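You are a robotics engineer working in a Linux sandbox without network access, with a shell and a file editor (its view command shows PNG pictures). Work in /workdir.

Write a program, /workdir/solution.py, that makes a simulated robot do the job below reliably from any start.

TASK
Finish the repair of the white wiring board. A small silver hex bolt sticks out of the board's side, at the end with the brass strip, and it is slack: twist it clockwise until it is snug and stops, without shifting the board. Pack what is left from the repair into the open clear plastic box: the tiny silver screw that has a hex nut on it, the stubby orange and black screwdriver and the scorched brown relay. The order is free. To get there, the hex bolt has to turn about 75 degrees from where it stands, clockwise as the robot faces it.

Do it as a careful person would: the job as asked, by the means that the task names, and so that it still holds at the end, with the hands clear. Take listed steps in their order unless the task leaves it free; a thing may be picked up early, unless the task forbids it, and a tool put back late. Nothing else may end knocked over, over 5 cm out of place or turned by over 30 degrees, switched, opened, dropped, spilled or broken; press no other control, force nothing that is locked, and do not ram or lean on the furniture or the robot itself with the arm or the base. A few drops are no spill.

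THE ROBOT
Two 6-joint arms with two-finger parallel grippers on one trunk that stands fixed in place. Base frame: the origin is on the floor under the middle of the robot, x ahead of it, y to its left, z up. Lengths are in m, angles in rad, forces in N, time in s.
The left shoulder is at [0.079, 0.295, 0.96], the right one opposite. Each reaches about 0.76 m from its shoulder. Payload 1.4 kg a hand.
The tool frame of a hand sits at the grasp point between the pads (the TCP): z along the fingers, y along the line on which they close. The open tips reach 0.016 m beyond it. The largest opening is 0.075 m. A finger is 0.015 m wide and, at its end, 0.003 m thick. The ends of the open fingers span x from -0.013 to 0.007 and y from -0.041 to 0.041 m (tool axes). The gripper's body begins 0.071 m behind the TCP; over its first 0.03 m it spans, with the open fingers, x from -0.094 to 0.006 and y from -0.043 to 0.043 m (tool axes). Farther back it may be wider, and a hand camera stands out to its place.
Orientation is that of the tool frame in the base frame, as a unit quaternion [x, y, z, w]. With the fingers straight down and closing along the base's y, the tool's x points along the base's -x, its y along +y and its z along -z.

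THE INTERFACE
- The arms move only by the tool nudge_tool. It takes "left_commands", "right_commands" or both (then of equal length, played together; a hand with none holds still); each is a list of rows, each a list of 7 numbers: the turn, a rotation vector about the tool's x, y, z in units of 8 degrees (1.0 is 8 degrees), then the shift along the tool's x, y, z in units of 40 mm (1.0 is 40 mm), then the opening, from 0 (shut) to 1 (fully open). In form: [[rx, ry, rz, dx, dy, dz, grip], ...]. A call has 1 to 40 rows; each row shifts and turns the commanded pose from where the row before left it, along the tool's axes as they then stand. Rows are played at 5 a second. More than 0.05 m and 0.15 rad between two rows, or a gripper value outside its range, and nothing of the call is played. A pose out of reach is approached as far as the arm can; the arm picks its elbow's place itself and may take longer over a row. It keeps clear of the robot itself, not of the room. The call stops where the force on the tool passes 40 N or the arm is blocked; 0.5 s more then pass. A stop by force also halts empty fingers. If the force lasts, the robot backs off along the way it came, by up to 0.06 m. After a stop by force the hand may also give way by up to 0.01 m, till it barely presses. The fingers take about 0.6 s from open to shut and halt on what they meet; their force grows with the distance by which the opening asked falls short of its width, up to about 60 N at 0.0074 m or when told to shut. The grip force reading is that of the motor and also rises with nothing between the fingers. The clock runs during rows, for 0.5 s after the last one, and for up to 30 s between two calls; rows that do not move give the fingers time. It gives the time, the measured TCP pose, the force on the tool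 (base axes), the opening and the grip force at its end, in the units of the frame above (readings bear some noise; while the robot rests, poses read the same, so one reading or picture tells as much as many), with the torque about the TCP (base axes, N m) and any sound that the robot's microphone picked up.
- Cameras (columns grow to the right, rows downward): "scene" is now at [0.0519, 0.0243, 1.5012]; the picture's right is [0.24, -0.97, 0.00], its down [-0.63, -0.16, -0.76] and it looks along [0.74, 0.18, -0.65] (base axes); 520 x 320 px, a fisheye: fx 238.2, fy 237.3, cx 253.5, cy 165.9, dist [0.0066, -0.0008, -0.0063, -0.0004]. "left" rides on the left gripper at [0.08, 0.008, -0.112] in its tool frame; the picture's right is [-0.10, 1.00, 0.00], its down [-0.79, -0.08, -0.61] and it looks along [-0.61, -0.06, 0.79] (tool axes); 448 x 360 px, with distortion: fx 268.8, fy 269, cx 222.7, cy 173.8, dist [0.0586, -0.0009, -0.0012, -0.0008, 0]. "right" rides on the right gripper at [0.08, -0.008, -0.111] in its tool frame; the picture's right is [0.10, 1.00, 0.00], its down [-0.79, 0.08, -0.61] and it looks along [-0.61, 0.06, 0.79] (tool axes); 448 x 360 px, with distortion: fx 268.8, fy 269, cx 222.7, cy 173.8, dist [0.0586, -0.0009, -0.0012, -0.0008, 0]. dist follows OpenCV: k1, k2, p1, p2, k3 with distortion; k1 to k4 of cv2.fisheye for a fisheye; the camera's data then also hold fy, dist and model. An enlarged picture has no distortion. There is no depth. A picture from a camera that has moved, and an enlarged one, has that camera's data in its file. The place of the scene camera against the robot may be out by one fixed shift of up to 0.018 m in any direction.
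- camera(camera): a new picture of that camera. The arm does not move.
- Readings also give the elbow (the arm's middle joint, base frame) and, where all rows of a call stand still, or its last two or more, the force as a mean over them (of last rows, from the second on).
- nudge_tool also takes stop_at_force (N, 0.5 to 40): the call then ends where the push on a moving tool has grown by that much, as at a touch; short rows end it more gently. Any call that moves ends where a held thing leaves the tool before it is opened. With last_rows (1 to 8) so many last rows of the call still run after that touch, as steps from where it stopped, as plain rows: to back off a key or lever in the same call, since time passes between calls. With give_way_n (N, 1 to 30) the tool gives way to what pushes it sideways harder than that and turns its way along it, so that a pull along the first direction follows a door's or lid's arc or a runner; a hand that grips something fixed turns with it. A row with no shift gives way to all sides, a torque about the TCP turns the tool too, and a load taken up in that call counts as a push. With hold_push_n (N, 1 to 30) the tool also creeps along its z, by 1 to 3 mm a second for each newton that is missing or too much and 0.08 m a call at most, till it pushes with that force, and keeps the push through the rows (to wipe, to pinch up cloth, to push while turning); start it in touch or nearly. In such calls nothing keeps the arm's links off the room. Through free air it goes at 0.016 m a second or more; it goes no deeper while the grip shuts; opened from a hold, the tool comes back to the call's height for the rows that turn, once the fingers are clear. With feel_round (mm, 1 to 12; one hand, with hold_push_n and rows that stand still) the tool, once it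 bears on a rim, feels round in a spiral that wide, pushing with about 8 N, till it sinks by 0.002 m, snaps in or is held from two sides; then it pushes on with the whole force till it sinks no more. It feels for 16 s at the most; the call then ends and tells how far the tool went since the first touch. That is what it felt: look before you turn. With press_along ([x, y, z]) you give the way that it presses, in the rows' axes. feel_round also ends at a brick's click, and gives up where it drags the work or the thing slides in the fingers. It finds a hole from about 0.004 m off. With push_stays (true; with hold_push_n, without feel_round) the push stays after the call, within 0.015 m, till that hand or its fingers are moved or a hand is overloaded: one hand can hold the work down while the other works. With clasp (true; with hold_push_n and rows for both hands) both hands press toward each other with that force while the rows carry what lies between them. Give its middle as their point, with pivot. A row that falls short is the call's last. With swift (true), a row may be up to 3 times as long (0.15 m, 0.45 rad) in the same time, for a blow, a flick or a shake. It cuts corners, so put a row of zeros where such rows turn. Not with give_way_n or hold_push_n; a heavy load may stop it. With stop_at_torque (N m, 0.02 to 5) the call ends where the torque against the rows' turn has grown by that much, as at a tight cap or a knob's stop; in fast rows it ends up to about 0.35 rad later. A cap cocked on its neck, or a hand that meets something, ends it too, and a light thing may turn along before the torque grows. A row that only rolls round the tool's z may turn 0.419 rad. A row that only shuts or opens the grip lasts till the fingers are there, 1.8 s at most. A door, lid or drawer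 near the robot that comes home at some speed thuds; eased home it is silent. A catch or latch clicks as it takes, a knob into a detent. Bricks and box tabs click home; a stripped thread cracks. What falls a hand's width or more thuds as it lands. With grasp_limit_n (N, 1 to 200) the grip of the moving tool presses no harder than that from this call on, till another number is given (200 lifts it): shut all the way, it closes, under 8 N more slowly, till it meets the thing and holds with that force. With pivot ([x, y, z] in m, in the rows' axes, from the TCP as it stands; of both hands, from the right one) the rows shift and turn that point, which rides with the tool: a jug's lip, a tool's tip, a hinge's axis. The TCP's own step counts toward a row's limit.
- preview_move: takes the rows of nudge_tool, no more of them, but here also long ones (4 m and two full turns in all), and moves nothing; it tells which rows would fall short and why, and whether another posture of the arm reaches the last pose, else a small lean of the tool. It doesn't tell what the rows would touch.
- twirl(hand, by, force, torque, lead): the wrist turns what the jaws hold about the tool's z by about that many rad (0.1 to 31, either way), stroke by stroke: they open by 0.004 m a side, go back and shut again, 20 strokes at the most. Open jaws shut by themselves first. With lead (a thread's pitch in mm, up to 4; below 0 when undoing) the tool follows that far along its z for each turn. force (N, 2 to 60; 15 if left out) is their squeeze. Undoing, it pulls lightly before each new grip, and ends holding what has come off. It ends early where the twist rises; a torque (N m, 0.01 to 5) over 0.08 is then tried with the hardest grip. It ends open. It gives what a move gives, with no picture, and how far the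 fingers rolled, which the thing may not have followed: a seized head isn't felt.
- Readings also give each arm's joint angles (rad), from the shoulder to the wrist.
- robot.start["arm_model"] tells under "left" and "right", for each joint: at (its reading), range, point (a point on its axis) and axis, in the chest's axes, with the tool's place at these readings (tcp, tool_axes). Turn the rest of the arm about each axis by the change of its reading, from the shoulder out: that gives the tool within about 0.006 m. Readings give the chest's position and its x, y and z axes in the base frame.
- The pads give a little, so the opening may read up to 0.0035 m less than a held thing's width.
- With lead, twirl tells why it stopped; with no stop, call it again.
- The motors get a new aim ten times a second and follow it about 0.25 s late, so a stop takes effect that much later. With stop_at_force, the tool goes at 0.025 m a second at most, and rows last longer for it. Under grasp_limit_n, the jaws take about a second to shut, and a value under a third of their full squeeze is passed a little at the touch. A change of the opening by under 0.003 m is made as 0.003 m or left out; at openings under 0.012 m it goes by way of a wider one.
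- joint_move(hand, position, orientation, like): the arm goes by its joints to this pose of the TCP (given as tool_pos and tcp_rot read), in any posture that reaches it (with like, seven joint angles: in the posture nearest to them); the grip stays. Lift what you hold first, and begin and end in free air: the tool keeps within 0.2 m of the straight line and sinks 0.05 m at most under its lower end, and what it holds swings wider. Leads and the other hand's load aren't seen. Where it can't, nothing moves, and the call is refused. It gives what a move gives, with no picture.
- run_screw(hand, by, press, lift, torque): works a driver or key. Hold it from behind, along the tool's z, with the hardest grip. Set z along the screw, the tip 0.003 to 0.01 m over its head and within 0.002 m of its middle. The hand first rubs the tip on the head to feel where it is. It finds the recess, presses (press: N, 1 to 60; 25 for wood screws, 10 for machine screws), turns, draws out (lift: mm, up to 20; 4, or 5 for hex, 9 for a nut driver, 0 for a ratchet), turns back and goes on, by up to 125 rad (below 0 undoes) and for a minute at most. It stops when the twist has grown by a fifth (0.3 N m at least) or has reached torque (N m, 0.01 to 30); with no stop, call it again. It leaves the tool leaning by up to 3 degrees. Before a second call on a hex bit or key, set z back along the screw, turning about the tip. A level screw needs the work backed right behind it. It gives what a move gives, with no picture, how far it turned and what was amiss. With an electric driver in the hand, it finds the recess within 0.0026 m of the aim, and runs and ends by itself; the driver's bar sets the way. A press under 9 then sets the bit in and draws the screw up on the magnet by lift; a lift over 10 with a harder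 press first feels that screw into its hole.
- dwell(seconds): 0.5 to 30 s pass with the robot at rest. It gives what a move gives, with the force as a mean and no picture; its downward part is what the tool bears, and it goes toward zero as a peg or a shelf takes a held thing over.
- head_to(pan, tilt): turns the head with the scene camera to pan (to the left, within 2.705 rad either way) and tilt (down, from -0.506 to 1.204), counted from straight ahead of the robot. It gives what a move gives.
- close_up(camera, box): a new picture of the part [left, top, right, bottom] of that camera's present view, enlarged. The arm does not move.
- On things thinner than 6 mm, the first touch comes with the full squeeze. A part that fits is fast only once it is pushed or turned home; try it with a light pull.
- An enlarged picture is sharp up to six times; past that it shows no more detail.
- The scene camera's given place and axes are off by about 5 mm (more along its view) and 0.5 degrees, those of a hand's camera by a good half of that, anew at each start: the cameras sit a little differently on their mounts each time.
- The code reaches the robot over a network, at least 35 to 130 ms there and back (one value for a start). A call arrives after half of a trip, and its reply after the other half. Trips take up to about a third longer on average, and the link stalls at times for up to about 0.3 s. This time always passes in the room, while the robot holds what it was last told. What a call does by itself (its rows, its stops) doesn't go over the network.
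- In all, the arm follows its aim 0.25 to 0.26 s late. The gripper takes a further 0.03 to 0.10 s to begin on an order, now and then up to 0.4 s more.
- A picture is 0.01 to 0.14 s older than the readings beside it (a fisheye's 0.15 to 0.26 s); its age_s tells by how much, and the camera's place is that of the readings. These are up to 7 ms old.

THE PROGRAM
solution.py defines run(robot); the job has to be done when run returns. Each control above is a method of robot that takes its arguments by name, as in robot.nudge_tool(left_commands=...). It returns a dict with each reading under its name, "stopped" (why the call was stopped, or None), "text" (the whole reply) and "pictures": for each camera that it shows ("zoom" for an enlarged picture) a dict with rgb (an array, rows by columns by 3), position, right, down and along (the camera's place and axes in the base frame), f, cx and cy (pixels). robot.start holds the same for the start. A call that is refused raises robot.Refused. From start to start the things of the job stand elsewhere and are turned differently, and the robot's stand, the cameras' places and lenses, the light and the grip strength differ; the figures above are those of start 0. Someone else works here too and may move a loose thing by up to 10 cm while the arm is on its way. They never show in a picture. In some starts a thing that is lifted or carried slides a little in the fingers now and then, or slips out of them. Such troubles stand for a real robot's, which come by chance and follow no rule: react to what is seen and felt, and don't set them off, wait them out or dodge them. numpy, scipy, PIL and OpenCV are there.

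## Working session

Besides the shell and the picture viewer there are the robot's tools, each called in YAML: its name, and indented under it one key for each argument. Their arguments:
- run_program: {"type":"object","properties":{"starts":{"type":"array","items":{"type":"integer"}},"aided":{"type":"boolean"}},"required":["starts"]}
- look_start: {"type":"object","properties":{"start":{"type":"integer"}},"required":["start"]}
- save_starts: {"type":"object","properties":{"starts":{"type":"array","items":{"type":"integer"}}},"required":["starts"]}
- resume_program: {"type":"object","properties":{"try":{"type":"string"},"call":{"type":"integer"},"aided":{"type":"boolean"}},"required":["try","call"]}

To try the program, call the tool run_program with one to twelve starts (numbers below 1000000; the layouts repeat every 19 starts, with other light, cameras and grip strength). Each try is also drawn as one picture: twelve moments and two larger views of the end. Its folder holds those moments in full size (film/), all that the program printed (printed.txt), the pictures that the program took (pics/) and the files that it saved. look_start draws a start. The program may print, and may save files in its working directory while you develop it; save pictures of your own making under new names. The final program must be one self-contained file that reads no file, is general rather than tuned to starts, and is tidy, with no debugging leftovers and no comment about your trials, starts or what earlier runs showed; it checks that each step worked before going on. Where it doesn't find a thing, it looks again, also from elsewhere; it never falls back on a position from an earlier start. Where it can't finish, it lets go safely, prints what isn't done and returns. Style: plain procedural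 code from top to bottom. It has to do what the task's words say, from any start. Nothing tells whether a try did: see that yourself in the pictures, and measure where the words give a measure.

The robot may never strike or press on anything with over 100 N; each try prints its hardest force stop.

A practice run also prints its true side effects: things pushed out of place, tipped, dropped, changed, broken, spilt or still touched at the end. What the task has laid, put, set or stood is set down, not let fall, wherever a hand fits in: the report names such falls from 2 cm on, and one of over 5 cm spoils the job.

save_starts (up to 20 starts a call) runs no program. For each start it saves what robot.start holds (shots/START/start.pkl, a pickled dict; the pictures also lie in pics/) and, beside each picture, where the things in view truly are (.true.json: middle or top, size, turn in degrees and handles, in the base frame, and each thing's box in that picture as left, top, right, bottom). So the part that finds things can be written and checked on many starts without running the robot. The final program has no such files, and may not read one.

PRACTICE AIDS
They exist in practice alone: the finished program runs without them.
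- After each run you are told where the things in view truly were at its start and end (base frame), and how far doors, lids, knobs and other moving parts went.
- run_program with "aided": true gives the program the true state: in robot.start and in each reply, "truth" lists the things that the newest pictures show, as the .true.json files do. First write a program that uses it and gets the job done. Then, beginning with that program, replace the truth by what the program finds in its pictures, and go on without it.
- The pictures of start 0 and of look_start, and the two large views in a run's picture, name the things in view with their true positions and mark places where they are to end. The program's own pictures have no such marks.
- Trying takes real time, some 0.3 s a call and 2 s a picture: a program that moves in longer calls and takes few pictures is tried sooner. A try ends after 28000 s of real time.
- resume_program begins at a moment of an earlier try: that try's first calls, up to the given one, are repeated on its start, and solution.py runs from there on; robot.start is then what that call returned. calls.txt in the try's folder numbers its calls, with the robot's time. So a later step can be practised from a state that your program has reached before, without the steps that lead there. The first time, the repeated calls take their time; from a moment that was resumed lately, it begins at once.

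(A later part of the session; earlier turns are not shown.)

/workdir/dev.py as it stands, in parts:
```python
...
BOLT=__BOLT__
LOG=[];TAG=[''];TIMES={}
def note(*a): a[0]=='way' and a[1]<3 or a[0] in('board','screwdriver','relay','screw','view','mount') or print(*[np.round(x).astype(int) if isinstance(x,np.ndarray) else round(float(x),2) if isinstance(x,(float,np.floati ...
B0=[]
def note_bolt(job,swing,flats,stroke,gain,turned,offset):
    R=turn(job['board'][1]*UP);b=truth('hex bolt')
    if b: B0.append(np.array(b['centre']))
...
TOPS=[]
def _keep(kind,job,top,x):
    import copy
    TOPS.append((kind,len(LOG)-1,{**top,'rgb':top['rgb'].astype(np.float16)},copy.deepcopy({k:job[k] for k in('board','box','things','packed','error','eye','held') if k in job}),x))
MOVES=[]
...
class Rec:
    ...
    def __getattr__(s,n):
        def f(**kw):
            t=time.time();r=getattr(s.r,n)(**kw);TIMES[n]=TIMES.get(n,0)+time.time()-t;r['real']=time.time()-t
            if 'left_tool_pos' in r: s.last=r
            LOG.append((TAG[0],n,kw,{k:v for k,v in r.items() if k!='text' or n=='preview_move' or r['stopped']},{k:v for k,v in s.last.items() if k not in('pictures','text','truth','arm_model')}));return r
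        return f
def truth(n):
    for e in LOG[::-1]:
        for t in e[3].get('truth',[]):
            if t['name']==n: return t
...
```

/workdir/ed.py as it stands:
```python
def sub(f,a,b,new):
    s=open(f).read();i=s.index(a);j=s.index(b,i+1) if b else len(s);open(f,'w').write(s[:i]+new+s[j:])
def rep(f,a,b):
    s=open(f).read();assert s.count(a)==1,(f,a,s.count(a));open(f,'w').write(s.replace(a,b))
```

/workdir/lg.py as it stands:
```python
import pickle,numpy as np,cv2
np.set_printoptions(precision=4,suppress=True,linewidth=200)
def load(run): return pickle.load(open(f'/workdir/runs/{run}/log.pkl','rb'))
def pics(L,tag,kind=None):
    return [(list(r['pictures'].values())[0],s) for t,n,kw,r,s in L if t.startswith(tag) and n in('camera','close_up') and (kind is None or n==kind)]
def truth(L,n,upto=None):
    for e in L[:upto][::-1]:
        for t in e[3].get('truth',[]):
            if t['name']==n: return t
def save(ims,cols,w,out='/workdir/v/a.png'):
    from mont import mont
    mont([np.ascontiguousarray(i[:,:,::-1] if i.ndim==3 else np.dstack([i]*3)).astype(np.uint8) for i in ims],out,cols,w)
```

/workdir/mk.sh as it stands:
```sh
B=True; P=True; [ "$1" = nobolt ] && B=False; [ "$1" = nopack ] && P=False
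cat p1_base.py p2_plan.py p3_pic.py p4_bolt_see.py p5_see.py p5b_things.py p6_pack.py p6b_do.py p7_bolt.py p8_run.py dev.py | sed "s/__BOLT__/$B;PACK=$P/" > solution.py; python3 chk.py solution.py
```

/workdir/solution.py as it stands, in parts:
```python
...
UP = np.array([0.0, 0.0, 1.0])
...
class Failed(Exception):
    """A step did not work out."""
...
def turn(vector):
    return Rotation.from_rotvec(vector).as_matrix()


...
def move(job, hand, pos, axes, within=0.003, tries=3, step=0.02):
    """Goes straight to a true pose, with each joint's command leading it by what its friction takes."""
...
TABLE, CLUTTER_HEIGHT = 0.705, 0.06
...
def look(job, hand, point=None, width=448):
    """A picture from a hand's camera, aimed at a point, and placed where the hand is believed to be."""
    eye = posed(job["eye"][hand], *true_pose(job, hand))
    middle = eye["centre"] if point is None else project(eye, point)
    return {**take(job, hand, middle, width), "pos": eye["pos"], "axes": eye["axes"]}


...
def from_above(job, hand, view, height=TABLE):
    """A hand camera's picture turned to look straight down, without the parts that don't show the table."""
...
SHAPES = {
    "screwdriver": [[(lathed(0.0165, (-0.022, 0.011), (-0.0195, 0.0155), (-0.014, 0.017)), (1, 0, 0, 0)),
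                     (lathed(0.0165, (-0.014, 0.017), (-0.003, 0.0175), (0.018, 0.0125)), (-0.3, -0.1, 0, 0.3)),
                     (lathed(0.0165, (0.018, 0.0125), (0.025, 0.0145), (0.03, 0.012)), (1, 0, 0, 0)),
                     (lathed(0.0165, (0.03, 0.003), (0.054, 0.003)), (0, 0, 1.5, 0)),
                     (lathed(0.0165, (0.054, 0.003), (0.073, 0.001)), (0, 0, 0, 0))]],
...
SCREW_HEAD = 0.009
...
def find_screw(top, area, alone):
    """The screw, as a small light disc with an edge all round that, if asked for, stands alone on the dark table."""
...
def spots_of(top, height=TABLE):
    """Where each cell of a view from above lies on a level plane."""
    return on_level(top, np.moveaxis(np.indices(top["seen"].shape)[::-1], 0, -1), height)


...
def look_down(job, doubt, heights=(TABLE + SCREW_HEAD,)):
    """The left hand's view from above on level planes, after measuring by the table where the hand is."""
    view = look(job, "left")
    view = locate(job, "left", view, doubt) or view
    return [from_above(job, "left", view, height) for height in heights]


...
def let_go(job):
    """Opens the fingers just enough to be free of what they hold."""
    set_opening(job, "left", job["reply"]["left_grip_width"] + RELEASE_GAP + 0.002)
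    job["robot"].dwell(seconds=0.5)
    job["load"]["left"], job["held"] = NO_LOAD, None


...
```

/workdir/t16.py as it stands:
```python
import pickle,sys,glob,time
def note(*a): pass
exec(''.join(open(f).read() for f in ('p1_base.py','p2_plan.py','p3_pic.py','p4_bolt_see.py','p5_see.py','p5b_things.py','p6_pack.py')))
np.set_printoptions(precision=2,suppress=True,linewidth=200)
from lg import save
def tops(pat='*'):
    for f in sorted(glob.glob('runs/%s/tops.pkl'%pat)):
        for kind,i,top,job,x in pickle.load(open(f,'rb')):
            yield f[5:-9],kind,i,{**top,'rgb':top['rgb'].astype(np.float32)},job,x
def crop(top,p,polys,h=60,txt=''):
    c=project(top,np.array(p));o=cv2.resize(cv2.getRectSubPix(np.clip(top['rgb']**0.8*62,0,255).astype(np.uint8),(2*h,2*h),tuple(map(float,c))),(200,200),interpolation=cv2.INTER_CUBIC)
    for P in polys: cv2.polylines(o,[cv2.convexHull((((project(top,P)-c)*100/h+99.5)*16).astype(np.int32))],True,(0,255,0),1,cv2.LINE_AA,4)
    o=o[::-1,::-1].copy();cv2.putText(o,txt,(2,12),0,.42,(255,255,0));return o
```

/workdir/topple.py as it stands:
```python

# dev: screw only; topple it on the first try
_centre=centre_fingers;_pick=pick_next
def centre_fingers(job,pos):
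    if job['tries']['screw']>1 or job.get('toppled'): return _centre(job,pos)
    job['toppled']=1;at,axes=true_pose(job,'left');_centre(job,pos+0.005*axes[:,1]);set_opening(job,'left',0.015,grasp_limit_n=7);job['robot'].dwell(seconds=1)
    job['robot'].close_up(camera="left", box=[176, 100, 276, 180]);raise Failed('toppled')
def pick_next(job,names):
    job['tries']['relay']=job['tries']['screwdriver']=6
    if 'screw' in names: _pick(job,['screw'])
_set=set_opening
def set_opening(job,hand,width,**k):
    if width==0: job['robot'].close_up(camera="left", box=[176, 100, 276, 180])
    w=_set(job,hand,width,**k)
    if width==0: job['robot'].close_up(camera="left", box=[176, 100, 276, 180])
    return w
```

```bash
cd /workdir
python3 - <<'EOF'
import cv2,numpy as np
ims=[]
for s,idx in ((3,[1,2,3,4,6,8]),(17,[1,2,4,5,7,8]),(8,[3,7,8,11,12,14]),(13,[1,2,3,4,5,6])):
    a=cv2.imread('runs/018_start%d/shots.jpg'%s)
    ims.append(np.hstack([a[i//6*300:i//6*300+300,i%6*300:i%6*300+300] for i in idx]))
cv2.imwrite('v/a.png',np.vstack(ims))
EOF
```

```text
(no output)
```

View /workdir/v/a.png

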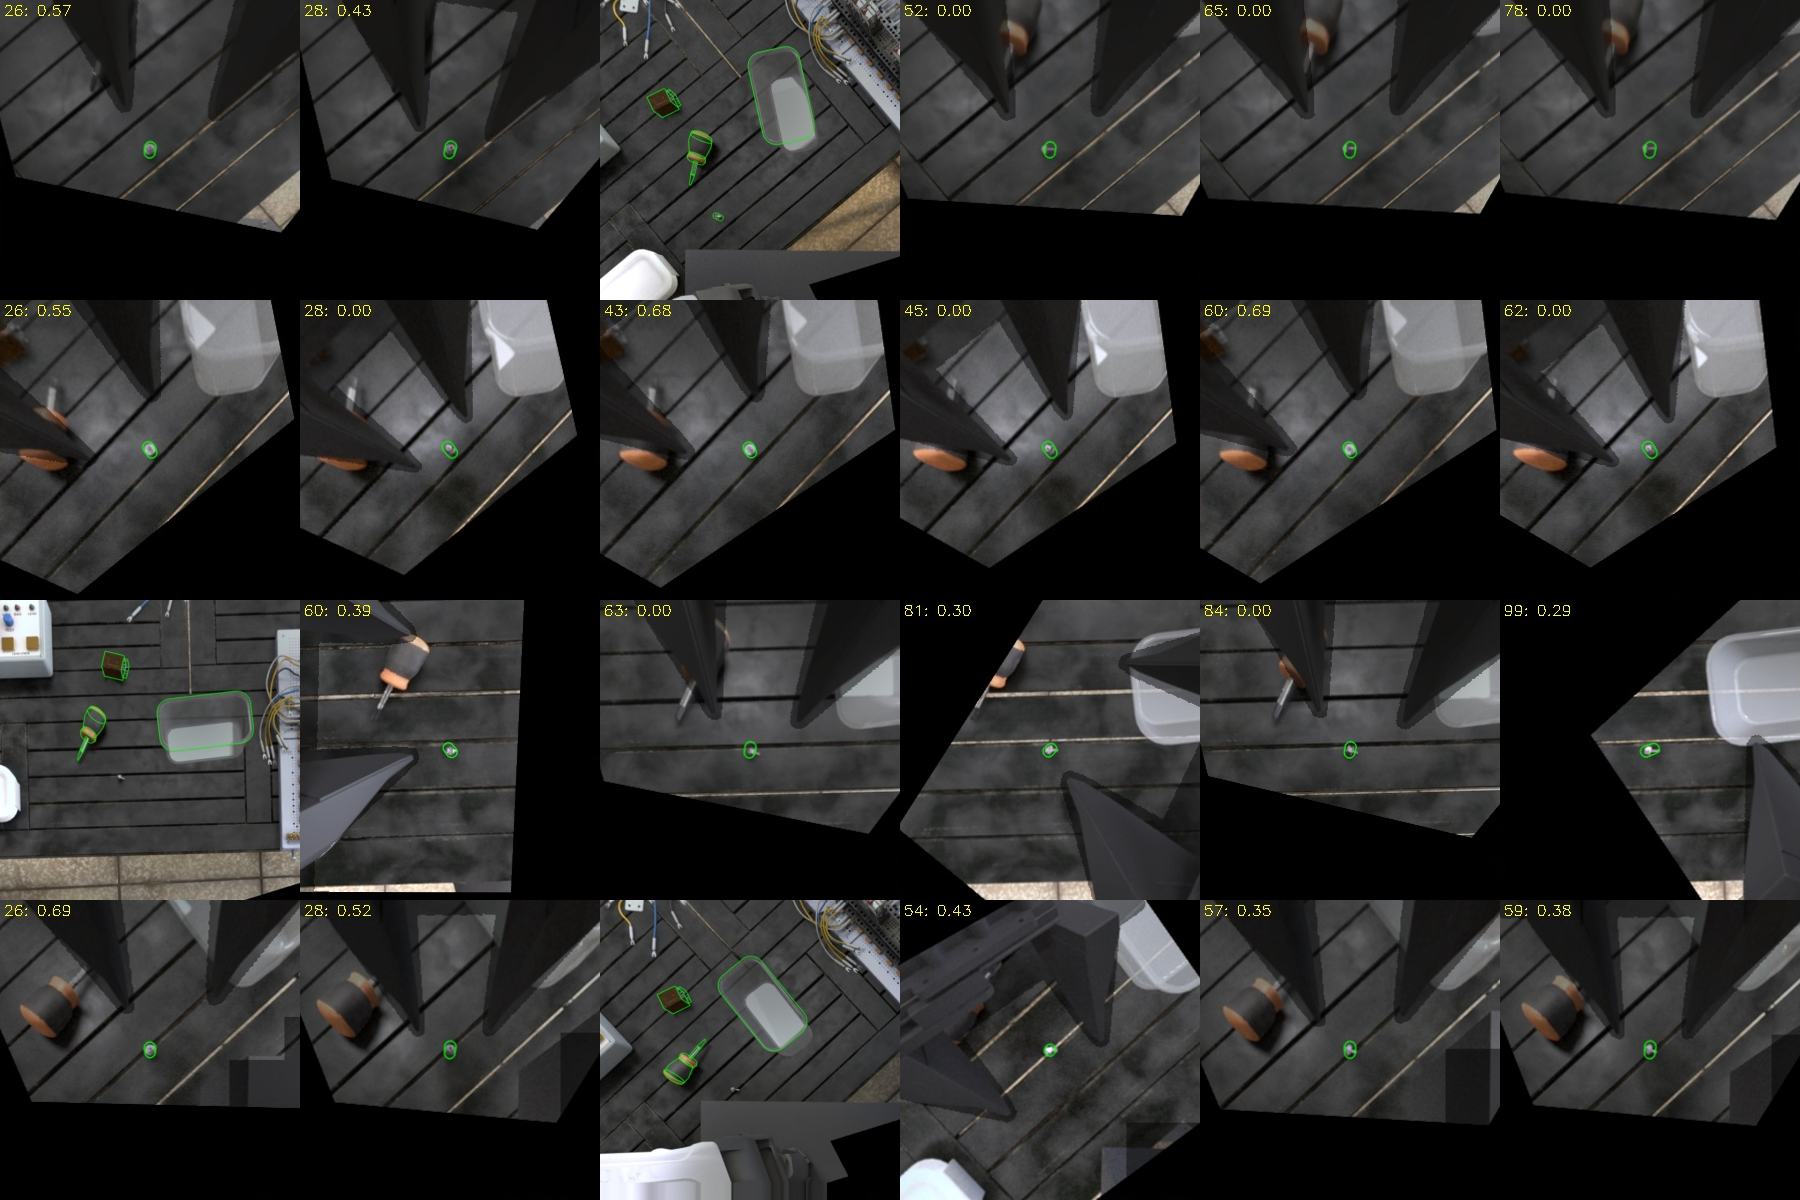

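```bash
cd /workdir && python3 - <<'EOF'
from ed import *
rep('dev.py',"LOG=[];TAG=[''];TIMES={}","""LOG=[];TAG=[''];TIMES={}
import builtins
def print(*a):
    builtins.print(*a,file=open('notes.txt','a'))
    if str(a[0]).startswith(('Trying','Giving','Not done','The bolt','real')): builtins.print(' '.join(map(str,a))[:150])""")
rep('dev.py',"{**top,'rgb':top['rgb'].astype(np.float16)}","{**top,'rgb':cv2.imencode('.png',np.clip(np.round(np.log(top['rgb']+0.25)*64+89),0,255).astype(np.uint8))[1],'seen':np.packbits(top['seen'])}")
rep('dev.py',"{k:v for k,v in r.items() if k!='text' or","{k:{c:{**p,'rgb':cv2.imencode('.jpg',p['rgb'],[1,96])[1]} for c,p in v.items() if kw.get('camera')!='scene'} if k=='pictures' else v for k,v in r.items() if k!='text' or")
rep('t16.py',"            yield f[5:-9],kind,i,{**top,'rgb':top['rgb'].astype(np.float32)},job,x","""            if kinds and kind not in kinds: continue
            if top['rgb'].ndim==1:
                rgb=np.maximum(np.exp((cv2.imdecode(top['rgb'],1).astype(np.float32)-89)/64)-0.25,0)
                top={**top,'rgb':rgb,'seen':np.unpackbits(top['seen'])[:rgb[...,0].size].reshape(rgb.shape[:2])>0}
            yield f[5:-9],kind,i,{**top,'rgb':top['rgb'].astype(np.float32)},job,x""")
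rep('t16.py',"def tops(pat='*'):","def tops(pat='*',kinds=()):")
rep('lg.py',"def load(run): return pickle.load(open(f'/workdir/runs/{run}/log.pkl','rb'))","""def load(run):
    L=pickle.load(open(f'/workdir/runs/{run}/log.pkl','rb'))
    for e in L:
        for p in e[3].get('pictures',{}).values():
            if p['rgb'].ndim==1: p['rgb']=cv2.imdecode(p['rgb'],1)
    return L""")
EOF
cat > collect.py <<'EOF'

# dev: aided data collection on the screw
_sight=sight_thing;_survey=survey;_put=put_in_box;OFF=[]
def _true():
    t=truth('spare screw with nut');return np.array(t['centre']) if t else None
def sight_thing(job,name,doubt,reach):
    thing=job['things'][name];top=look_down(job,doubt)[0]
    zoom=from_above(job,'left',look(job,'left',np.r_[thing['place'][:2],TABLE],160),TABLE+SCREW_HEAD)
    if not OFF:
        f=find_screw(top,np.linalg.norm(spots_of(top,TABLE+SCREW_HEAD)[...,:2]-thing['place'][:2],axis=-1)<reach,0)
        if not f: raise Failed('not seen')
        OFF.append(f['place'][:2]-_true()[:2])
    place=np.r_[_true()[:2]+OFF[0],0]
    _keep('wide',job,top,(place,_true()[2]));_keep('zoom',job,zoom,(place,_true()[2]))
    if np.linalg.norm(place-thing['place'])>0.03: raise Failed('moved')
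    return place,0.3
def survey(job):
    _survey(job)
    if OFF and 'screw' not in job['packed']:
        job['things']['screw']={'shape':SHAPES['screw'][0],'place':np.r_[_true()[:2]+OFF[0],0],'likeness':.3}
        TOPS[-1]=(*TOPS[-1][:4],(job['things']['screw']['place'],_true()[2]))
def put_in_box(job):
    pos,axes=job['held']['pose'];print('held',job['reply']['left_grip_width'],_true())
    axes=turn(UP*job['rng'].uniform(-.5,.5))@axes
    move(job,'left',pos+0.03*UP,axes);let_go(job);move(job,'left',pos+0.09*UP,axes);job['robot'].camera(camera='left');print('dropped',_true())
    if job['tries']['screw']>=3: job['tries']['screw']=6
EOF
sh mk.sh nobolt; cat topple.py collect.py >> solution.py; python3 -c "import solution"
```

```text
unused ['NM', 'VERB', 'tag'] 1657 lines
```

run_program:
  starts: [3,17,8,100,101,104,105,106]
  aided: true

```text
start 3: the program ran to its end; ended at 195 s after 113 calls; force stops 0; side effects: none; picture: runs/019_start3/film.png
truly, at the start (base frame, m): hex bolt middle [0.398, 0.091, 0.714], turned to 75.0 degrees (shut 0.0, open 1800.0); spare screw with nut middle [0.257, 0.462, 0.712], turned 79.0 degrees; lidded parts box middle [0.449, 0.331, 0.735], turned -168.0 degrees; stubby screwdriver middle [0.36, 0.506, 0.721], turned 162.0 degrees; scorched relay middle [0.465, 0.567, 0.716], turned 109.0 degrees; white wire length middle [0.524, 0.264, 0.707], turned to -0.0 degrees (shut 0.0, open 110.0); yellow wire length middle [0.522, 0.25, 0.707], turned to -0.0 degrees (shut 0.0, open 110.0); half-connected wire middle [0.549, 0.269, 0.723], turned -140.0 degrees; half-connected wire middle [0.556, 0.262, 0.732], turned -140.0 degrees; blue wire length middle [0.541, 0.242, 0.725], turned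 to 0.0 degrees (shut 0.0, open 110.0); yellow wire length middle [0.527, 0.242, 0.709], turned to -0.0 degrees (shut 0.0, open 110.0); yellow wire length middle [0.544, 0.273, 0.715], turned to 0.0 degrees (shut 0.0, open 110.0); yellow wire length middle [0.544, 0.234, 0.725], turned to 0.0 degrees (shut 0.0, open 110.0); white wire length middle [0.549, 0.287, 0.711], turned to 0.0 degrees (shut 0.0, open 110.0); half-connected wire middle [0.563, 0.274, 0.729], turned -140.0 degrees; half-connected wire middle [0.571, 0.282, 0.731], turned -140.0 degrees
truly, at the end (base frame, m): spare screw with nut middle [0.251, 0.531, 0.712], turned -50.0 degrees; lidded parts box middle [0.449, 0.331, 0.735], turned -168.0 degrees; stubby screwdriver middle [0.36, 0.506, 0.721], turned 162.0 degrees; scorched relay middle [0.465, 0.567, 0.716], turned 109.0 degrees; lid middle [0.109, 0.627, 0.723], turned 130.0 degrees; cross-head screwdriver middle [0.084, 0.858, 0.719], turned 130.0 degrees
truly, parts that move: hex bolt turns from 0 (shut) to 1800 (open) degrees: 75 at the start, 75 to 75 on the way, 75 at the end; white wire length turns from 0 (shut) to 110 (open) degrees: -0 at the start, -0 to -0 on the way, -0 at the end; yellow wire length turns from 0 (shut) to 110 (open) degrees: -0 at the start, -0 to -0 on the way, -0 at the end; blue wire length turns from 0 (shut) to 110 (open) degrees: 0 at the start, 0 to 0 on the way, 0 at the end; yellow wire length turns from 0 (shut) to 110 (open) degrees: -0 at the start, -0 to -0 on the way, -0 at the end; yellow wire length turns from 0 (shut) to 110 (open) degrees: 0 at the start, 0 to 0 on the way, 0 at the end; yellow wire length turns from 0 (shut) to 110 (open) degrees: 0 at the start, 0 to 0 on the way,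 0 at the end; white wire length turns from 0 (shut) to 110 (open) degrees: 0 at the start, 0 to 0 on the way, 0 at the end
Trying again, as toppled
Trying again, as the left hand was stopped: stopped in row 5 (left hand): the held thing left the tool; the commanded pose is now the measured one
Not done: the screwdriver is not in the box; the relay is not in the box; the screw is not in the box; the bolt is not known to be snug, it has turned
real s 459 {'nudge': 304, 'close': 54, 'head_': 2, 'dwell': 9, 'camer': 1}

start 17: the program ran to its end; ended at 210 s after 115 calls; force stops 0; side effects: none; picture: runs/019_start17/film.png
truly, at the start (base frame, m): hex bolt middle [0.376, 0.093, 0.714], turned to 75.0 degrees (shut 0.0, open 1800.0); spare screw with nut middle [0.282, 0.425, 0.712], turned -160.0 degrees; lidded parts box middle [0.413, 0.351, 0.735], turned 8.0 degrees; stubby screwdriver middle [0.31, 0.523, 0.721], turned -1.0 degrees; scorched relay middle [0.394, 0.574, 0.716], turned 115.0 degrees; white wire length middle [0.483, 0.279, 0.707], turned to -0.0 degrees (shut 0.0, open 110.0); half-connected wire middle [0.515, 0.28, 0.732], turned -134.0 degrees; yellow wire length middle [0.483, 0.264, 0.707], turned to -0.0 degrees (shut 0.0, open 110.0); blue wire length middle [0.502, 0.258, 0.725], turned to 0.0 degrees (shut 0.0, open 110.0); half-connected wire middle [0.507, 0.285, 0.723], turned -134.0 degrees; yellow wire length middle [0.489, 0.257, 0.709], turned to -0.0 degrees (shut 0.0, open 110.0); yellow wire length middle [0.506, 0.25, 0.725], turned to 0.0 degrees (shut 0.0, open 110.0); yellow wire length middle [0.502, 0.289, 0.715], turned to 0.0 degrees (shut 0.0, open 110.0); plug-in relay middle [0.473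, 0.118, 0.767], turned -134.0 degrees; plug-in relay middle [0.489, 0.135, 0.767], turned -134.0 degrees; plug-in relay middle [0.457, 0.101, 0.767], turned -134.0 degrees
truly, at the end (base frame, m): spare screw with nut middle [0.293, 0.414, 0.71], turned -150.0 degrees; lidded parts box middle [0.413, 0.351, 0.735], turned 8.0 degrees; stubby screwdriver middle [0.31, 0.523, 0.721], turned -1.0 degrees; scorched relay middle [0.394, 0.574, 0.716], turned 115.0 degrees; lid middle [0.033, 0.597, 0.723], turned 136.0 degrees; tester dial middle [0.205, 0.78, 0.757], turned to 0.0 degrees (shut 0.0, open 80.0); plug-in relay middle [0.132, 0.843, 0.718], turned 96.0 degrees; nine volt battery middle [0.062, 0.924, 0.715], turned 140.0 degrees; tester relay base middle [0.266, 0.769, 0.76], slid to 0.0 (shut 0.0, open 0.0); plug-in relay middle [0.157, 0.872, 0.718], turned 96.0 degrees
truly, parts that move: hex bolt turns from 0 (shut) to 1800 (open) degrees: 75 at the start, 75 to 75 on the way, 75 at the end; white wire length turns from 0 (shut) to 110 (open) degrees: -0 at the start, -0 to -0 on the way, -0 at the end; yellow wire length turns from 0 (shut) to 110 (open) degrees: -0 at the start, -0 to -0 on the way, -0 at the end; blue wire length turns from 0 (shut) to 110 (open) degrees: 0 at the start, 0 to 0 on the way, 0 at the end; yellow wire length turns from 0 (shut) to 110 (open) degrees: -0 at the start, -0 to -0 on the way, -0 at the end; yellow wire length turns from 0 (shut) to 110 (open) degrees: 0 at the start, 0 to 0 on the way, 0 at the end; yellow wire length turns from 0 (shut) to 110 (open) degrees: 0 at the start, 0 to 0 on the way, 0 at the end; yellow wire length turns from 0 (shut) to 110 (open) degrees: 0 at the start, 0 to 0 on the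 way, 0 at the end
Trying again, as toppled
Not done: the screwdriver is not in the box; the relay is not in the box; the screw is not in the box; the bolt is not known to be snug, it has turned
real s 468 {'nudge': 303, 'close': 66, 'head_': 2, 'dwell': 10, 'camer': 2}

start 8: the program ran to its end; ended at 278 s after 146 calls; force stops 1, the hardest at 40 N; side effects: none; picture: runs/019_start8/film.png
truly, at the start (base frame, m): hex bolt middle [0.307, -0.147, 0.714], turned to 75.0 degrees (shut 0.0, open 1800.0); spare screw with nut middle [0.453, 0.172, 0.712], turned -98.0 degrees; lidded parts box middle [0.521, 0.018, 0.735], turned 96.0 degrees; stubby screwdriver middle [0.528, 0.234, 0.721], turned 153.0 degrees; scorched relay middle [0.658, 0.183, 0.716], turned 70.0 degrees; plug-in relay middle [0.371, -0.199, 0.767], turned -179.0 degrees; plug-in relay middle [0.394, -0.198, 0.767], turned -179.0 degrees; plug-in relay middle [0.418, -0.197, 0.767], turned -179.0 degrees; ninth front relay base middle [0.371, -0.198, 0.739], slid to 0.0 (shut 0.0, open 0.0); eighth front relay base middle [0.394, -0.198, 0.739], slid to 0.0 (shut 0.0, open 0.0); yellow wire length middle [0.368, -0.24, 0.744], turned to -0.0 degrees (shut 0.0, open 110.0); seventh front relay base middle [0.418, -0.197, 0.739], slid to 0.0 (shut 0.0, open 0.0); yellow wire length middle [0.362, -0.268, 0.757], turned to 0.0 degrees (shut 0.0, open 110.0); black wire length middle [0.391, -0.24, 0.744], turned to -0.1 degrees (shut 0.0, open 110.0); black wire length middle [0.4, -0.239, 0.744], turned to -0.0 degrees (shut 0.0, open 110.0); black wire length middle [0.385, -0.267, 0.753], turned to -0.0 degrees (shut 0.0, open 110.0)
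truly, at the end (base frame, m): spare screw with nut middle [0.454, 0.192, 0.712], turned 93.0 degrees; lidded parts box middle [0.521, 0.018, 0.735], turned 96.0 degrees; stubby screwdriver middle [0.528, 0.234, 0.721], turned 153.0 degrees; scorched relay middle [0.658, 0.183, 0.716], turned 70.0 degrees
truly, parts that move: hex bolt turns from 0 (shut) to 1800 (open) degrees: 75 at the start, 75 to 75 on the way, 75 at the end; ninth front relay base slides from 0 (shut) to 0 (open) mm: 0 at the start, 0 to 0 on the way, 0 at the end; eighth front relay base slides from 0 (shut) to 0 (open) mm: 0 at the start, 0 to 0 on the way, 0 at the end; yellow wire length turns from 0 (shut) to 110 (open) degrees: -0 at the start, -0 to -0 on the way, -0 at the end; seventh front relay base slides from 0 (shut) to 0 (open) mm: 0 at the start, 0 to 0 on the way, 0 at the end; yellow wire length turns from 0 (shut) to 110 (open) degrees: 0 at the start, 0 to 0 on the way, 0 at the end; black wire length turns from 0 (shut) to 110 (open) degrees: -0.1 at the start, -0.1 to -0.1 on the way, -0.1 at the end; black wire length turns from 0 (shut) to 110 (open) degrees: -0 at the start, -0 to -0 on the way, -0 at the end
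Trying again, as toppled
Trying again, as the fingers have no firm hold of the screw
Trying again, as the left hand was stopped: stopped in row 2 (left hand): the force on the tool passed its limit at 40 N (the readings are from after 
Not done: the screwdriver is not in the box; the relay is not in the box; the screw is not in the box; the bolt is not known to be snug, it has turned
real s 487 {'nudge': 298, 'close': 67, 'head_': 2, 'dwell': 9, 'camer': 1}

start 100: the program ran to its end; ended at 228 s after 123 calls; force stops 0; side effects: none; picture: runs/019_start100/film.png
truly, at the start (base frame, m): hex bolt middle [0.345, -0.165, 0.714], turned to 75.0 degrees (shut 0.0, open 1800.0); spare screw with nut middle [0.475, 0.204, 0.712], turned -69.0 degrees; lidded parts box middle [0.573, 0.063, 0.735], turned 111.0 degrees; stubby screwdriver middle [0.593, 0.225, 0.721], turned 101.0 degrees; scorched relay middle [0.7, 0.159, 0.716], turned 70.0 degrees; yellow wire length middle [0.408, -0.32, 0.767], turned to 0.0 degrees (shut 0.0, open 110.0); board wire middle [0.435, -0.332, 0.77], turned -179.0 degrees; board wire middle [0.426, -0.31, 0.761], turned -179.0 degrees; short clear terminal cover middle [0.432, -0.344, 0.75], turned -179.0 degrees; yellow wire length middle [0.398, -0.287, 0.757], turned to 0.0 degrees (shut 0.0, open 110.0); eighth rear relay base middle [0.403, -0.33, 0.738], slid to -0.0 (shut 0.0, open 0.0); black wire length middle [0.45, -0.312, 0.762], turned to -0.0 degrees (shut 0.0, open 110.0); yellow wire length middle [0.467, -0.314, 0.771], turned to -0.0 degrees (shut 0.0, open 110.0); plug-in relay middle [0.488, -0.329, 0.767], turned -179.0 degrees; yellow wire length middle [0.404, -0.259, 0.744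], turned to -0.0 degrees (shut 0.0, open 110.0); seventh rear relay base middle [0.461, -0.329, 0.738], slid to -0.0 (shut 0.0, open 0.0)
truly, at the end (base frame, m): spare screw with nut middle [0.5, 0.222, 0.709], turned -28.0 degrees; lidded parts box middle [0.573, 0.063, 0.735], turned 111.0 degrees; stubby screwdriver middle [0.593, 0.225, 0.721], turned 101.0 degrees; scorched relay middle [0.7, 0.159, 0.716], turned 70.0 degrees
truly, parts that move: hex bolt turns from 0 (shut) to 1800 (open) degrees: 75 at the start, 75 to 75 on the way, 75 at the end; yellow wire length turns from 0 (shut) to 110 (open) degrees: 0 at the start, 0 to 0 on the way, 0 at the end; yellow wire length turns from 0 (shut) to 110 (open) degrees: 0 at the start, 0 to 0 on the way, 0 at the end; eighth rear relay base slides from 0 (shut) to 0 (open) mm: -0 at the start, -0 to -0 on the way, -0 at the end; black wire length turns from 0 (shut) to 110 (open) degrees: -0 at the start, -0 to -0 on the way, 0 at the end; yellow wire length turns from 0 (shut) to 110 (open) degrees: -0 at the start, -0 to -0 on the way, -0 at the end; yellow wire length turns from 0 (shut) to 110 (open) degrees: -0 at the start, -0 to -0 on the way, -0 at the end; seventh rear relay base slides from 0 (shut) to 0 (open) mm: -0 at the start, -0 to -0 on the way, -0 at the end
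Trying again, as toppled
Not done: the screwdriver is not in the box; the relay is not in the box; the screw is not in the box; the bolt is not known to be snug, it has turned
real s 438 {'nudge': 267, 'close': 58, 'head_': 2, 'dwell': 8, 'camer': 2}

start 101: the program ran to its end; ended at 213 s after 120 calls; force stops 0; side effects: none; picture: runs/019_start101/film.png
truly, at the start (base frame, m): hex bolt middle [0.353, -0.211, 0.714], turned to 75.0 degrees (shut 0.0, open 1800.0); spare screw with nut middle [0.507, 0.155, 0.712], turned -83.0 degrees; lidded parts box middle [0.584, -0.034, 0.735], turned 136.0 degrees; stubby screwdriver middle [0.623, 0.137, 0.721], turned -123.0 degrees; scorched relay middle [0.699, 0.123, 0.716], turned 71.0 degrees; plug-in relay middle [0.418, -0.262, 0.767], turned -178.0 degrees; plug-in relay middle [0.441, -0.261, 0.767], turned -178.0 degrees; plug-in relay middle [0.465, -0.26, 0.767], turned -178.0 degrees; ninth front relay base middle [0.418, -0.262, 0.739], slid to 0.0 (shut 0.0, open 0.0); eighth front relay base middle [0.441, -0.261, 0.739], slid to 0.0 (shut 0.0, open 0.0); yellow wire length middle [0.416, -0.303, 0.744], turned to -0.0 degrees (shut 0.0, open 110.0); seventh front relay base middle [0.465, -0.26, 0.739], slid to 0.0 (shut 0.0, open 0.0); yellow wire length middle [0.41, -0.331, 0.757], turned to 0.0 degrees (shut 0.0, open 110.0); black wire length middle [0.439, -0.303, 0.744], turned to -0.1 degrees (shut 0.0, open 110.0); black wire length middle [0.447, -0.302, 0.744], turned to -0.0 degrees (shut 0.0, open 110.0); black wire length middle [0.425, -0.314, 0.734], turned to 0.0 degrees (shut 0.0, open 110.0)
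truly, at the end (base frame, m): spare screw with nut middle [0.467, 0.167, 0.712], turned -45.0 degrees; lidded parts box middle [0.584, -0.034, 0.735], turned 136.0 degrees; stubby screwdriver middle [0.623, 0.137, 0.721], turned -123.0 degrees; scorched relay middle [0.699, 0.123, 0.716], turned 71.0 degrees
truly, parts that move: hex bolt turns from 0 (shut) to 1800 (open) degrees: 75 at the start, 75 to 75 on the way, 75 at the end; ninth front relay base slides from 0 (shut) to 0 (open) mm: 0 at the start, 0 to 0 on the way, 0 at the end; eighth front relay base slides from 0 (shut) to 0 (open) mm: 0 at the start, 0 to 0 on the way, 0 at the end; yellow wire length turns from 0 (shut) to 110 (open) degrees: -0 at the start, -0 to -0 on the way, -0 at the end; seventh front relay base slides from 0 (shut) to 0 (open) mm: 0 at the start, 0 to 0 on the way, 0 at the end; yellow wire length turns from 0 (shut) to 110 (open) degrees: 0 at the start, 0 to 0 on the way, 0 at the end; black wire length turns from 0 (shut) to 110 (open) degrees: -0.1 at the start, -0.1 to -0.1 on the way, -0.1 at the end; black wire length turns from 0 (shut) to 110 (open) degrees: -0 at the start, -0 to -0 on the way, -0 at the end
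Trying again, as toppled
Not done: the screwdriver is not in the box; the relay is not in the box; the screw is not in the box; the bolt is not known to be snug, it has turned
real s 402 {'nudge': 248, 'close': 49, 'head_': 1, 'dwell': 7, 'camer': 1}

start 104: the program ran to its end; ended at 230 s after 131 calls; force stops 0; side effects: none; picture: runs/019_start104/film.png
truly, at the start (base frame, m): hex bolt middle [0.341, 0.035, 0.714], turned to 75.0 degrees (shut 0.0, open 1800.0); lidded parts box middle [0.418, 0.264, 0.735], turned -144.0 degrees; stubby screwdriver middle [0.399, 0.379, 0.721], turned 46.0 degrees; scorched relay middle [0.419, 0.51, 0.716], turned 108.0 degrees; plug-in relay middle [0.423, 0.033, 0.767], turned -141.0 degrees; plug-in relay middle [0.441, 0.048, 0.767], turned -141.0 degrees; ninth front relay base middle [0.423, 0.033, 0.739], slid to 0.0 (shut 0.0, open 0.0); plug-in relay middle [0.459, 0.062, 0.767], turned -141.0 degrees; eighth front relay base middle [0.441, 0.048, 0.739], slid to 0.0 (shut 0.0, open 0.0); yellow wire length middle [0.446, -0.002, 0.744], turned to -0.0 degrees (shut 0.0, open 110.0); yellow wire length middle [0.458, -0.028, 0.757], turned to 0.0 degrees (shut 0.0, open 110.0); black wire length middle [0.464, 0.012, 0.744], turned to -0.1 degrees (shut 0.0, open 110.0); seventh front relay base middle [0.459, 0.062, 0.739], slid to 0.0 (shut 0.0, open 0.0); black wire length middle [0.471, 0.018, 0.744], turned to -0.0 degrees (shut 0.0, open 110.0); black wire length middle [0.476, -0.013, 0.753], turned to -0.0 degrees (shut 0.0, open 110.0); black wire length middle [0.46, -0.005, 0.734], turned to 0.0 degrees (shut 0.0, open 110.0)
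truly, at the end (base frame, m): spare screw with nut middle [0.235, 0.401, 0.71], turned 77.0 degrees; lidded parts box middle [0.418, 0.264, 0.735], turned -144.0 degrees; stubby screwdriver middle [0.399, 0.379, 0.721], turned 46.0 degrees; scorched relay middle [0.419, 0.51, 0.716], turned 108.0 degrees; lid middle [0.064, 0.577, 0.723], turned 129.0 degrees; cross-head screwdriver middle [0.044, 0.808, 0.719], turned 129.0 degrees; tester dial middle [0.257, 0.738, 0.757], turned to 0.0 degrees (shut 0.0, open 80.0)
truly, parts that move: hex bolt turns from 0 (shut) to 1800 (open) degrees: 75 at the start, 75 to 75 on the way, 75 at the end; ninth front relay base slides from 0 (shut) to 0 (open) mm: 0 at the start, 0 to 0 on the way, 0 at the end; eighth front relay base slides from 0 (shut) to 0 (open) mm: 0 at the start, 0 to 0 on the way, 0 at the end; yellow wire length turns from 0 (shut) to 110 (open) degrees: -0 at the start, -0 to -0 on the way, -0 at the end; yellow wire length turns from 0 (shut) to 110 (open) degrees: 0 at the start, 0 to 0 on the way, 0 at the end; black wire length turns from 0 (shut) to 110 (open) degrees: -0.1 at the start, -0.1 to -0.1 on the way, -0.1 at the end; seventh front relay base slides from 0 (shut) to 0 (open) mm: 0 at the start, 0 to 0 on the way, 0 at the end; black wire length turns from 0 (shut) to 110 (open) degrees: -0 at the start, -0 to -0 on the way, -0 at the end
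Trying again, as toppled
Not done: the screwdriver is not in the box; the relay is not in the box; the screw is not in the box; the bolt is not known to be snug, it has turned
real s 519 {'nudge': 348, 'close': 64, 'head_': 3, 'dwell': 11, 'camer': 1}

start 105: the program ran to its end; ended at 427 s after 306 calls; force stops 0; side effects: none; picture: runs/019_start105/film.png
truly, at the start (base frame, m): hex bolt middle [0.343, 0.141, 0.714], turned to 75.0 degrees (shut 0.0, open 1800.0); lidded parts box middle [0.352, 0.428, 0.735], turned 40.0 degrees; scorched relay middle [0.36, 0.622, 0.716], turned 115.0 degrees; plug-in relay middle [0.425, 0.15, 0.767], turned -134.0 degrees; yellow wire length middle [0.467, 0.094, 0.757], turned to 0.0 degrees (shut 0.0, open 110.0); plug-in relay middle [0.441, 0.166, 0.767], turned -134.0 degrees; yellow wire length middle [0.451, 0.118, 0.744], turned to -0.0 degrees (shut 0.0, open 110.0); yellow wire length middle [0.497, 0.078, 0.767], turned to 0.0 degrees (shut 0.0, open 110.0); ninth front relay base middle [0.424, 0.15, 0.739], slid to 0.0 (shut 0.0, open 0.0); black wire length middle [0.483, 0.111, 0.753], turned to -0.0 degrees (shut 0.0, open 110.0); board wire middle [0.503, 0.098, 0.761], turned -134.0 degrees; plug-in relay middle [0.457, 0.183, 0.767], turned -134.0 degrees; eighth front relay base middle [0.44, 0.167, 0.739], slid to 0.0 (shut 0.0, open 0.0); eighth rear relay base middle [0.501, 0.068, 0.738], slid to -0.0 (shut 0.0, open 0.0); black wire length middle [0.493, 0.112, 0.744], turned to 0.0 degrees (shut 0.0, open 110.0); board wire middle [0.525, 0.089, 0.77], turned -134.0 degrees
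truly, at the end (base frame, m): spare screw with nut middle [0.196, 0.39, 0.71], turned -35.0 degrees; lidded parts box middle [0.352, 0.428, 0.735], turned 40.0 degrees; stubby screwdriver middle [0.219, 0.604, 0.721], turned -32.0 degrees; scorched relay middle [0.36, 0.622, 0.716], turned 115.0 degrees; lid middle [0.0, 0.645, 0.723], turned 136.0 degrees; plug-in relay middle [0.098, 0.891, 0.718], turned 96.0 degrees; left brass pad middle [0.239, 0.763, 0.749], slid to 0.0 (shut 0.0, open 0.0); tester relay base middle [0.232, 0.817, 0.76], slid to 0.0 (shut 0.0, open 0.0)
truly, parts that move: hex bolt turns from 0 (shut) to 1800 (open) degrees: 75 at the start, 75 to 75 on the way, 75 at the end; yellow wire length turns from 0 (shut) to 110 (open) degrees: 0 at the start, 0 to 0 on the way, 0 at the end; yellow wire length turns from 0 (shut) to 110 (open) degrees: -0 at the start, -0 to -0 on the way, -0 at the end; yellow wire length turns from 0 (shut) to 110 (open) degrees: 0 at the start, 0 to 0 on the way, 0 at the end; ninth front relay base slides from 0 (shut) to 0 (open) mm: 0 at the start, 0 to 0 on the way, 0 at the end; black wire length turns from 0 (shut) to 110 (open) degrees: -0 at the start, -0 to -0 on the way, -0 at the end; eighth front relay base slides from 0 (shut) to 0 (open) mm: 0 at the start, 0 to 0 on the way, 0 at the end; eighth rear relay base slides from 0 (shut) to 0 (open) mm: -0 at the start, -0 to -0 on the way, -0 at the end
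Trying again, as the left hand was stopped: stopped in row 8 (left hand): the held thing left the tool; the commanded pose is now the measured one
Trying again, as the fingers have no firm hold of the screw
Trying again, as the left hand was stopped: stopped in row 1 (left hand): the held thing left the tool; the commanded pose is now the measured one
Trying again, as the fingers have no firm hold of the screw
Not done: the screwdriver is not in the box; the relay is not in the box; the screw is not in the box; the bolt is not known to be snug, it has turned
real s 968 {'nudge': 501, 'close': 180, 'head_': 115, 'dwell': 16, 'camer': 1}

start 106: the program ran to its end; ended at 230 s after 119 calls; force stops 0; side effects: none; picture: runs/019_start106/film.png
truly, at the start (base frame, m): hex bolt middle [0.589, -0.327, 0.714], turned to 75.0 degrees (shut 0.0, open 1800.0); spare screw with nut middle [0.423, 0.064, 0.712], turned 154.0 degrees; lidded parts box middle [0.533, -0.001, 0.735], turned 75.0 degrees; stubby screwdriver middle [0.482, 0.142, 0.721], turned 54.0 degrees; scorched relay middle [0.596, 0.154, 0.716], turned 116.0 degrees; lid middle [0.235, 0.168, 0.723], turned 137.0 degrees; left brass pad middle [0.471, 0.293, 0.749], slid to 0.0 (shut 0.0, open 0.0); right brass pad middle [0.503, 0.263, 0.749], slid to 0.0 (shut 0.0, open 0.0); tester dial middle [0.402, 0.356, 0.757], turned to 0.0 degrees (shut 0.0, open 80.0); tester relay base middle [0.463, 0.346, 0.76], slid to 0.0 (shut 0.0, open 0.0); test button middle [0.5, 0.32, 0.752], slid to -0.0 (shut 0.0, open 0.003); relay tester middle [0.472, 0.338, 0.726], turned 137.0 degrees; cross-head screwdriver middle [0.181, 0.394, 0.719], turned 137.0 degrees; nine volt battery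 middle [0.45, 0.406, 0.773], turned 137.0 degrees; battery holder middle [0.451, 0.406, 0.753], slid to 0.0 (shut 0.0, open 0.0); plug-in relay middle [0.328, 0.417, 0.718], turned 97.0 degrees
truly, at the end (base frame, m): hex bolt middle [0.589, -0.327, 0.714], turned to 75.0 degrees (shut 0.0, open 1800.0); spare screw with nut middle [0.415, 0.114, 0.709], turned 23.0 degrees; lidded parts box middle [0.533, -0.001, 0.735], turned 75.0 degrees; stubby screwdriver middle [0.482, 0.142, 0.721], turned 54.0 degrees; scorched relay middle [0.596, 0.154, 0.716], turned 116.0 degrees; top drawer middle [-0.136, 0.681, 0.729], slid to 0.0 (shut 0.0, open 0.304); scrap tray middle [0.203, 0.571, 0.719], turned 137.0 degrees; nine volt battery middle [0.256, 0.497, 0.715], turned 141.0 degrees
truly, parts that move: hex bolt turns from 0 (shut) to 1800 (open) degrees: 75 at the start, 75 to 75 on the way, 75 at the end; left brass pad slides from 0 (shut) to 0 (open) mm: 0 at the start, 0 to 0 on the way, 0 at the end; right brass pad slides from 0 (shut) to 0 (open) mm: 0 at the start, 0 to 0 on the way, 0 at the end; tester dial turns from 0 (shut) to 80 (open) degrees: 0 at the start, 0 to 0 on the way, 0 at the end; tester relay base slides from 0 (shut) to 0 (open) mm: 0 at the start, 0 to 0 on the way, 0 at the end; test button slides from 0 (shut) to 3 (open) mm: -0 at the start, -0 to -0 on the way, -0 at the end; battery holder slides from 0 (shut) to 0 (open) mm: 0 at the start, 0 to 0 on the way, 0 at the end; top drawer slides from 0 (shut) to 304 (open) mm: 0 at the start, 0 to 0 on the way, 0 at the end
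Trying again, as toppled
Trying again, as the fingers have no firm hold of the screw
Not done: the screwdriver is not in the box; the relay is not in the box; the screw is not in the box; the bolt is not known to be snug, it has turned
real s 408 {'nudge': 272, 'close': 50, 'head_': 2, 'dwell': 7, 'camer': 1}
```

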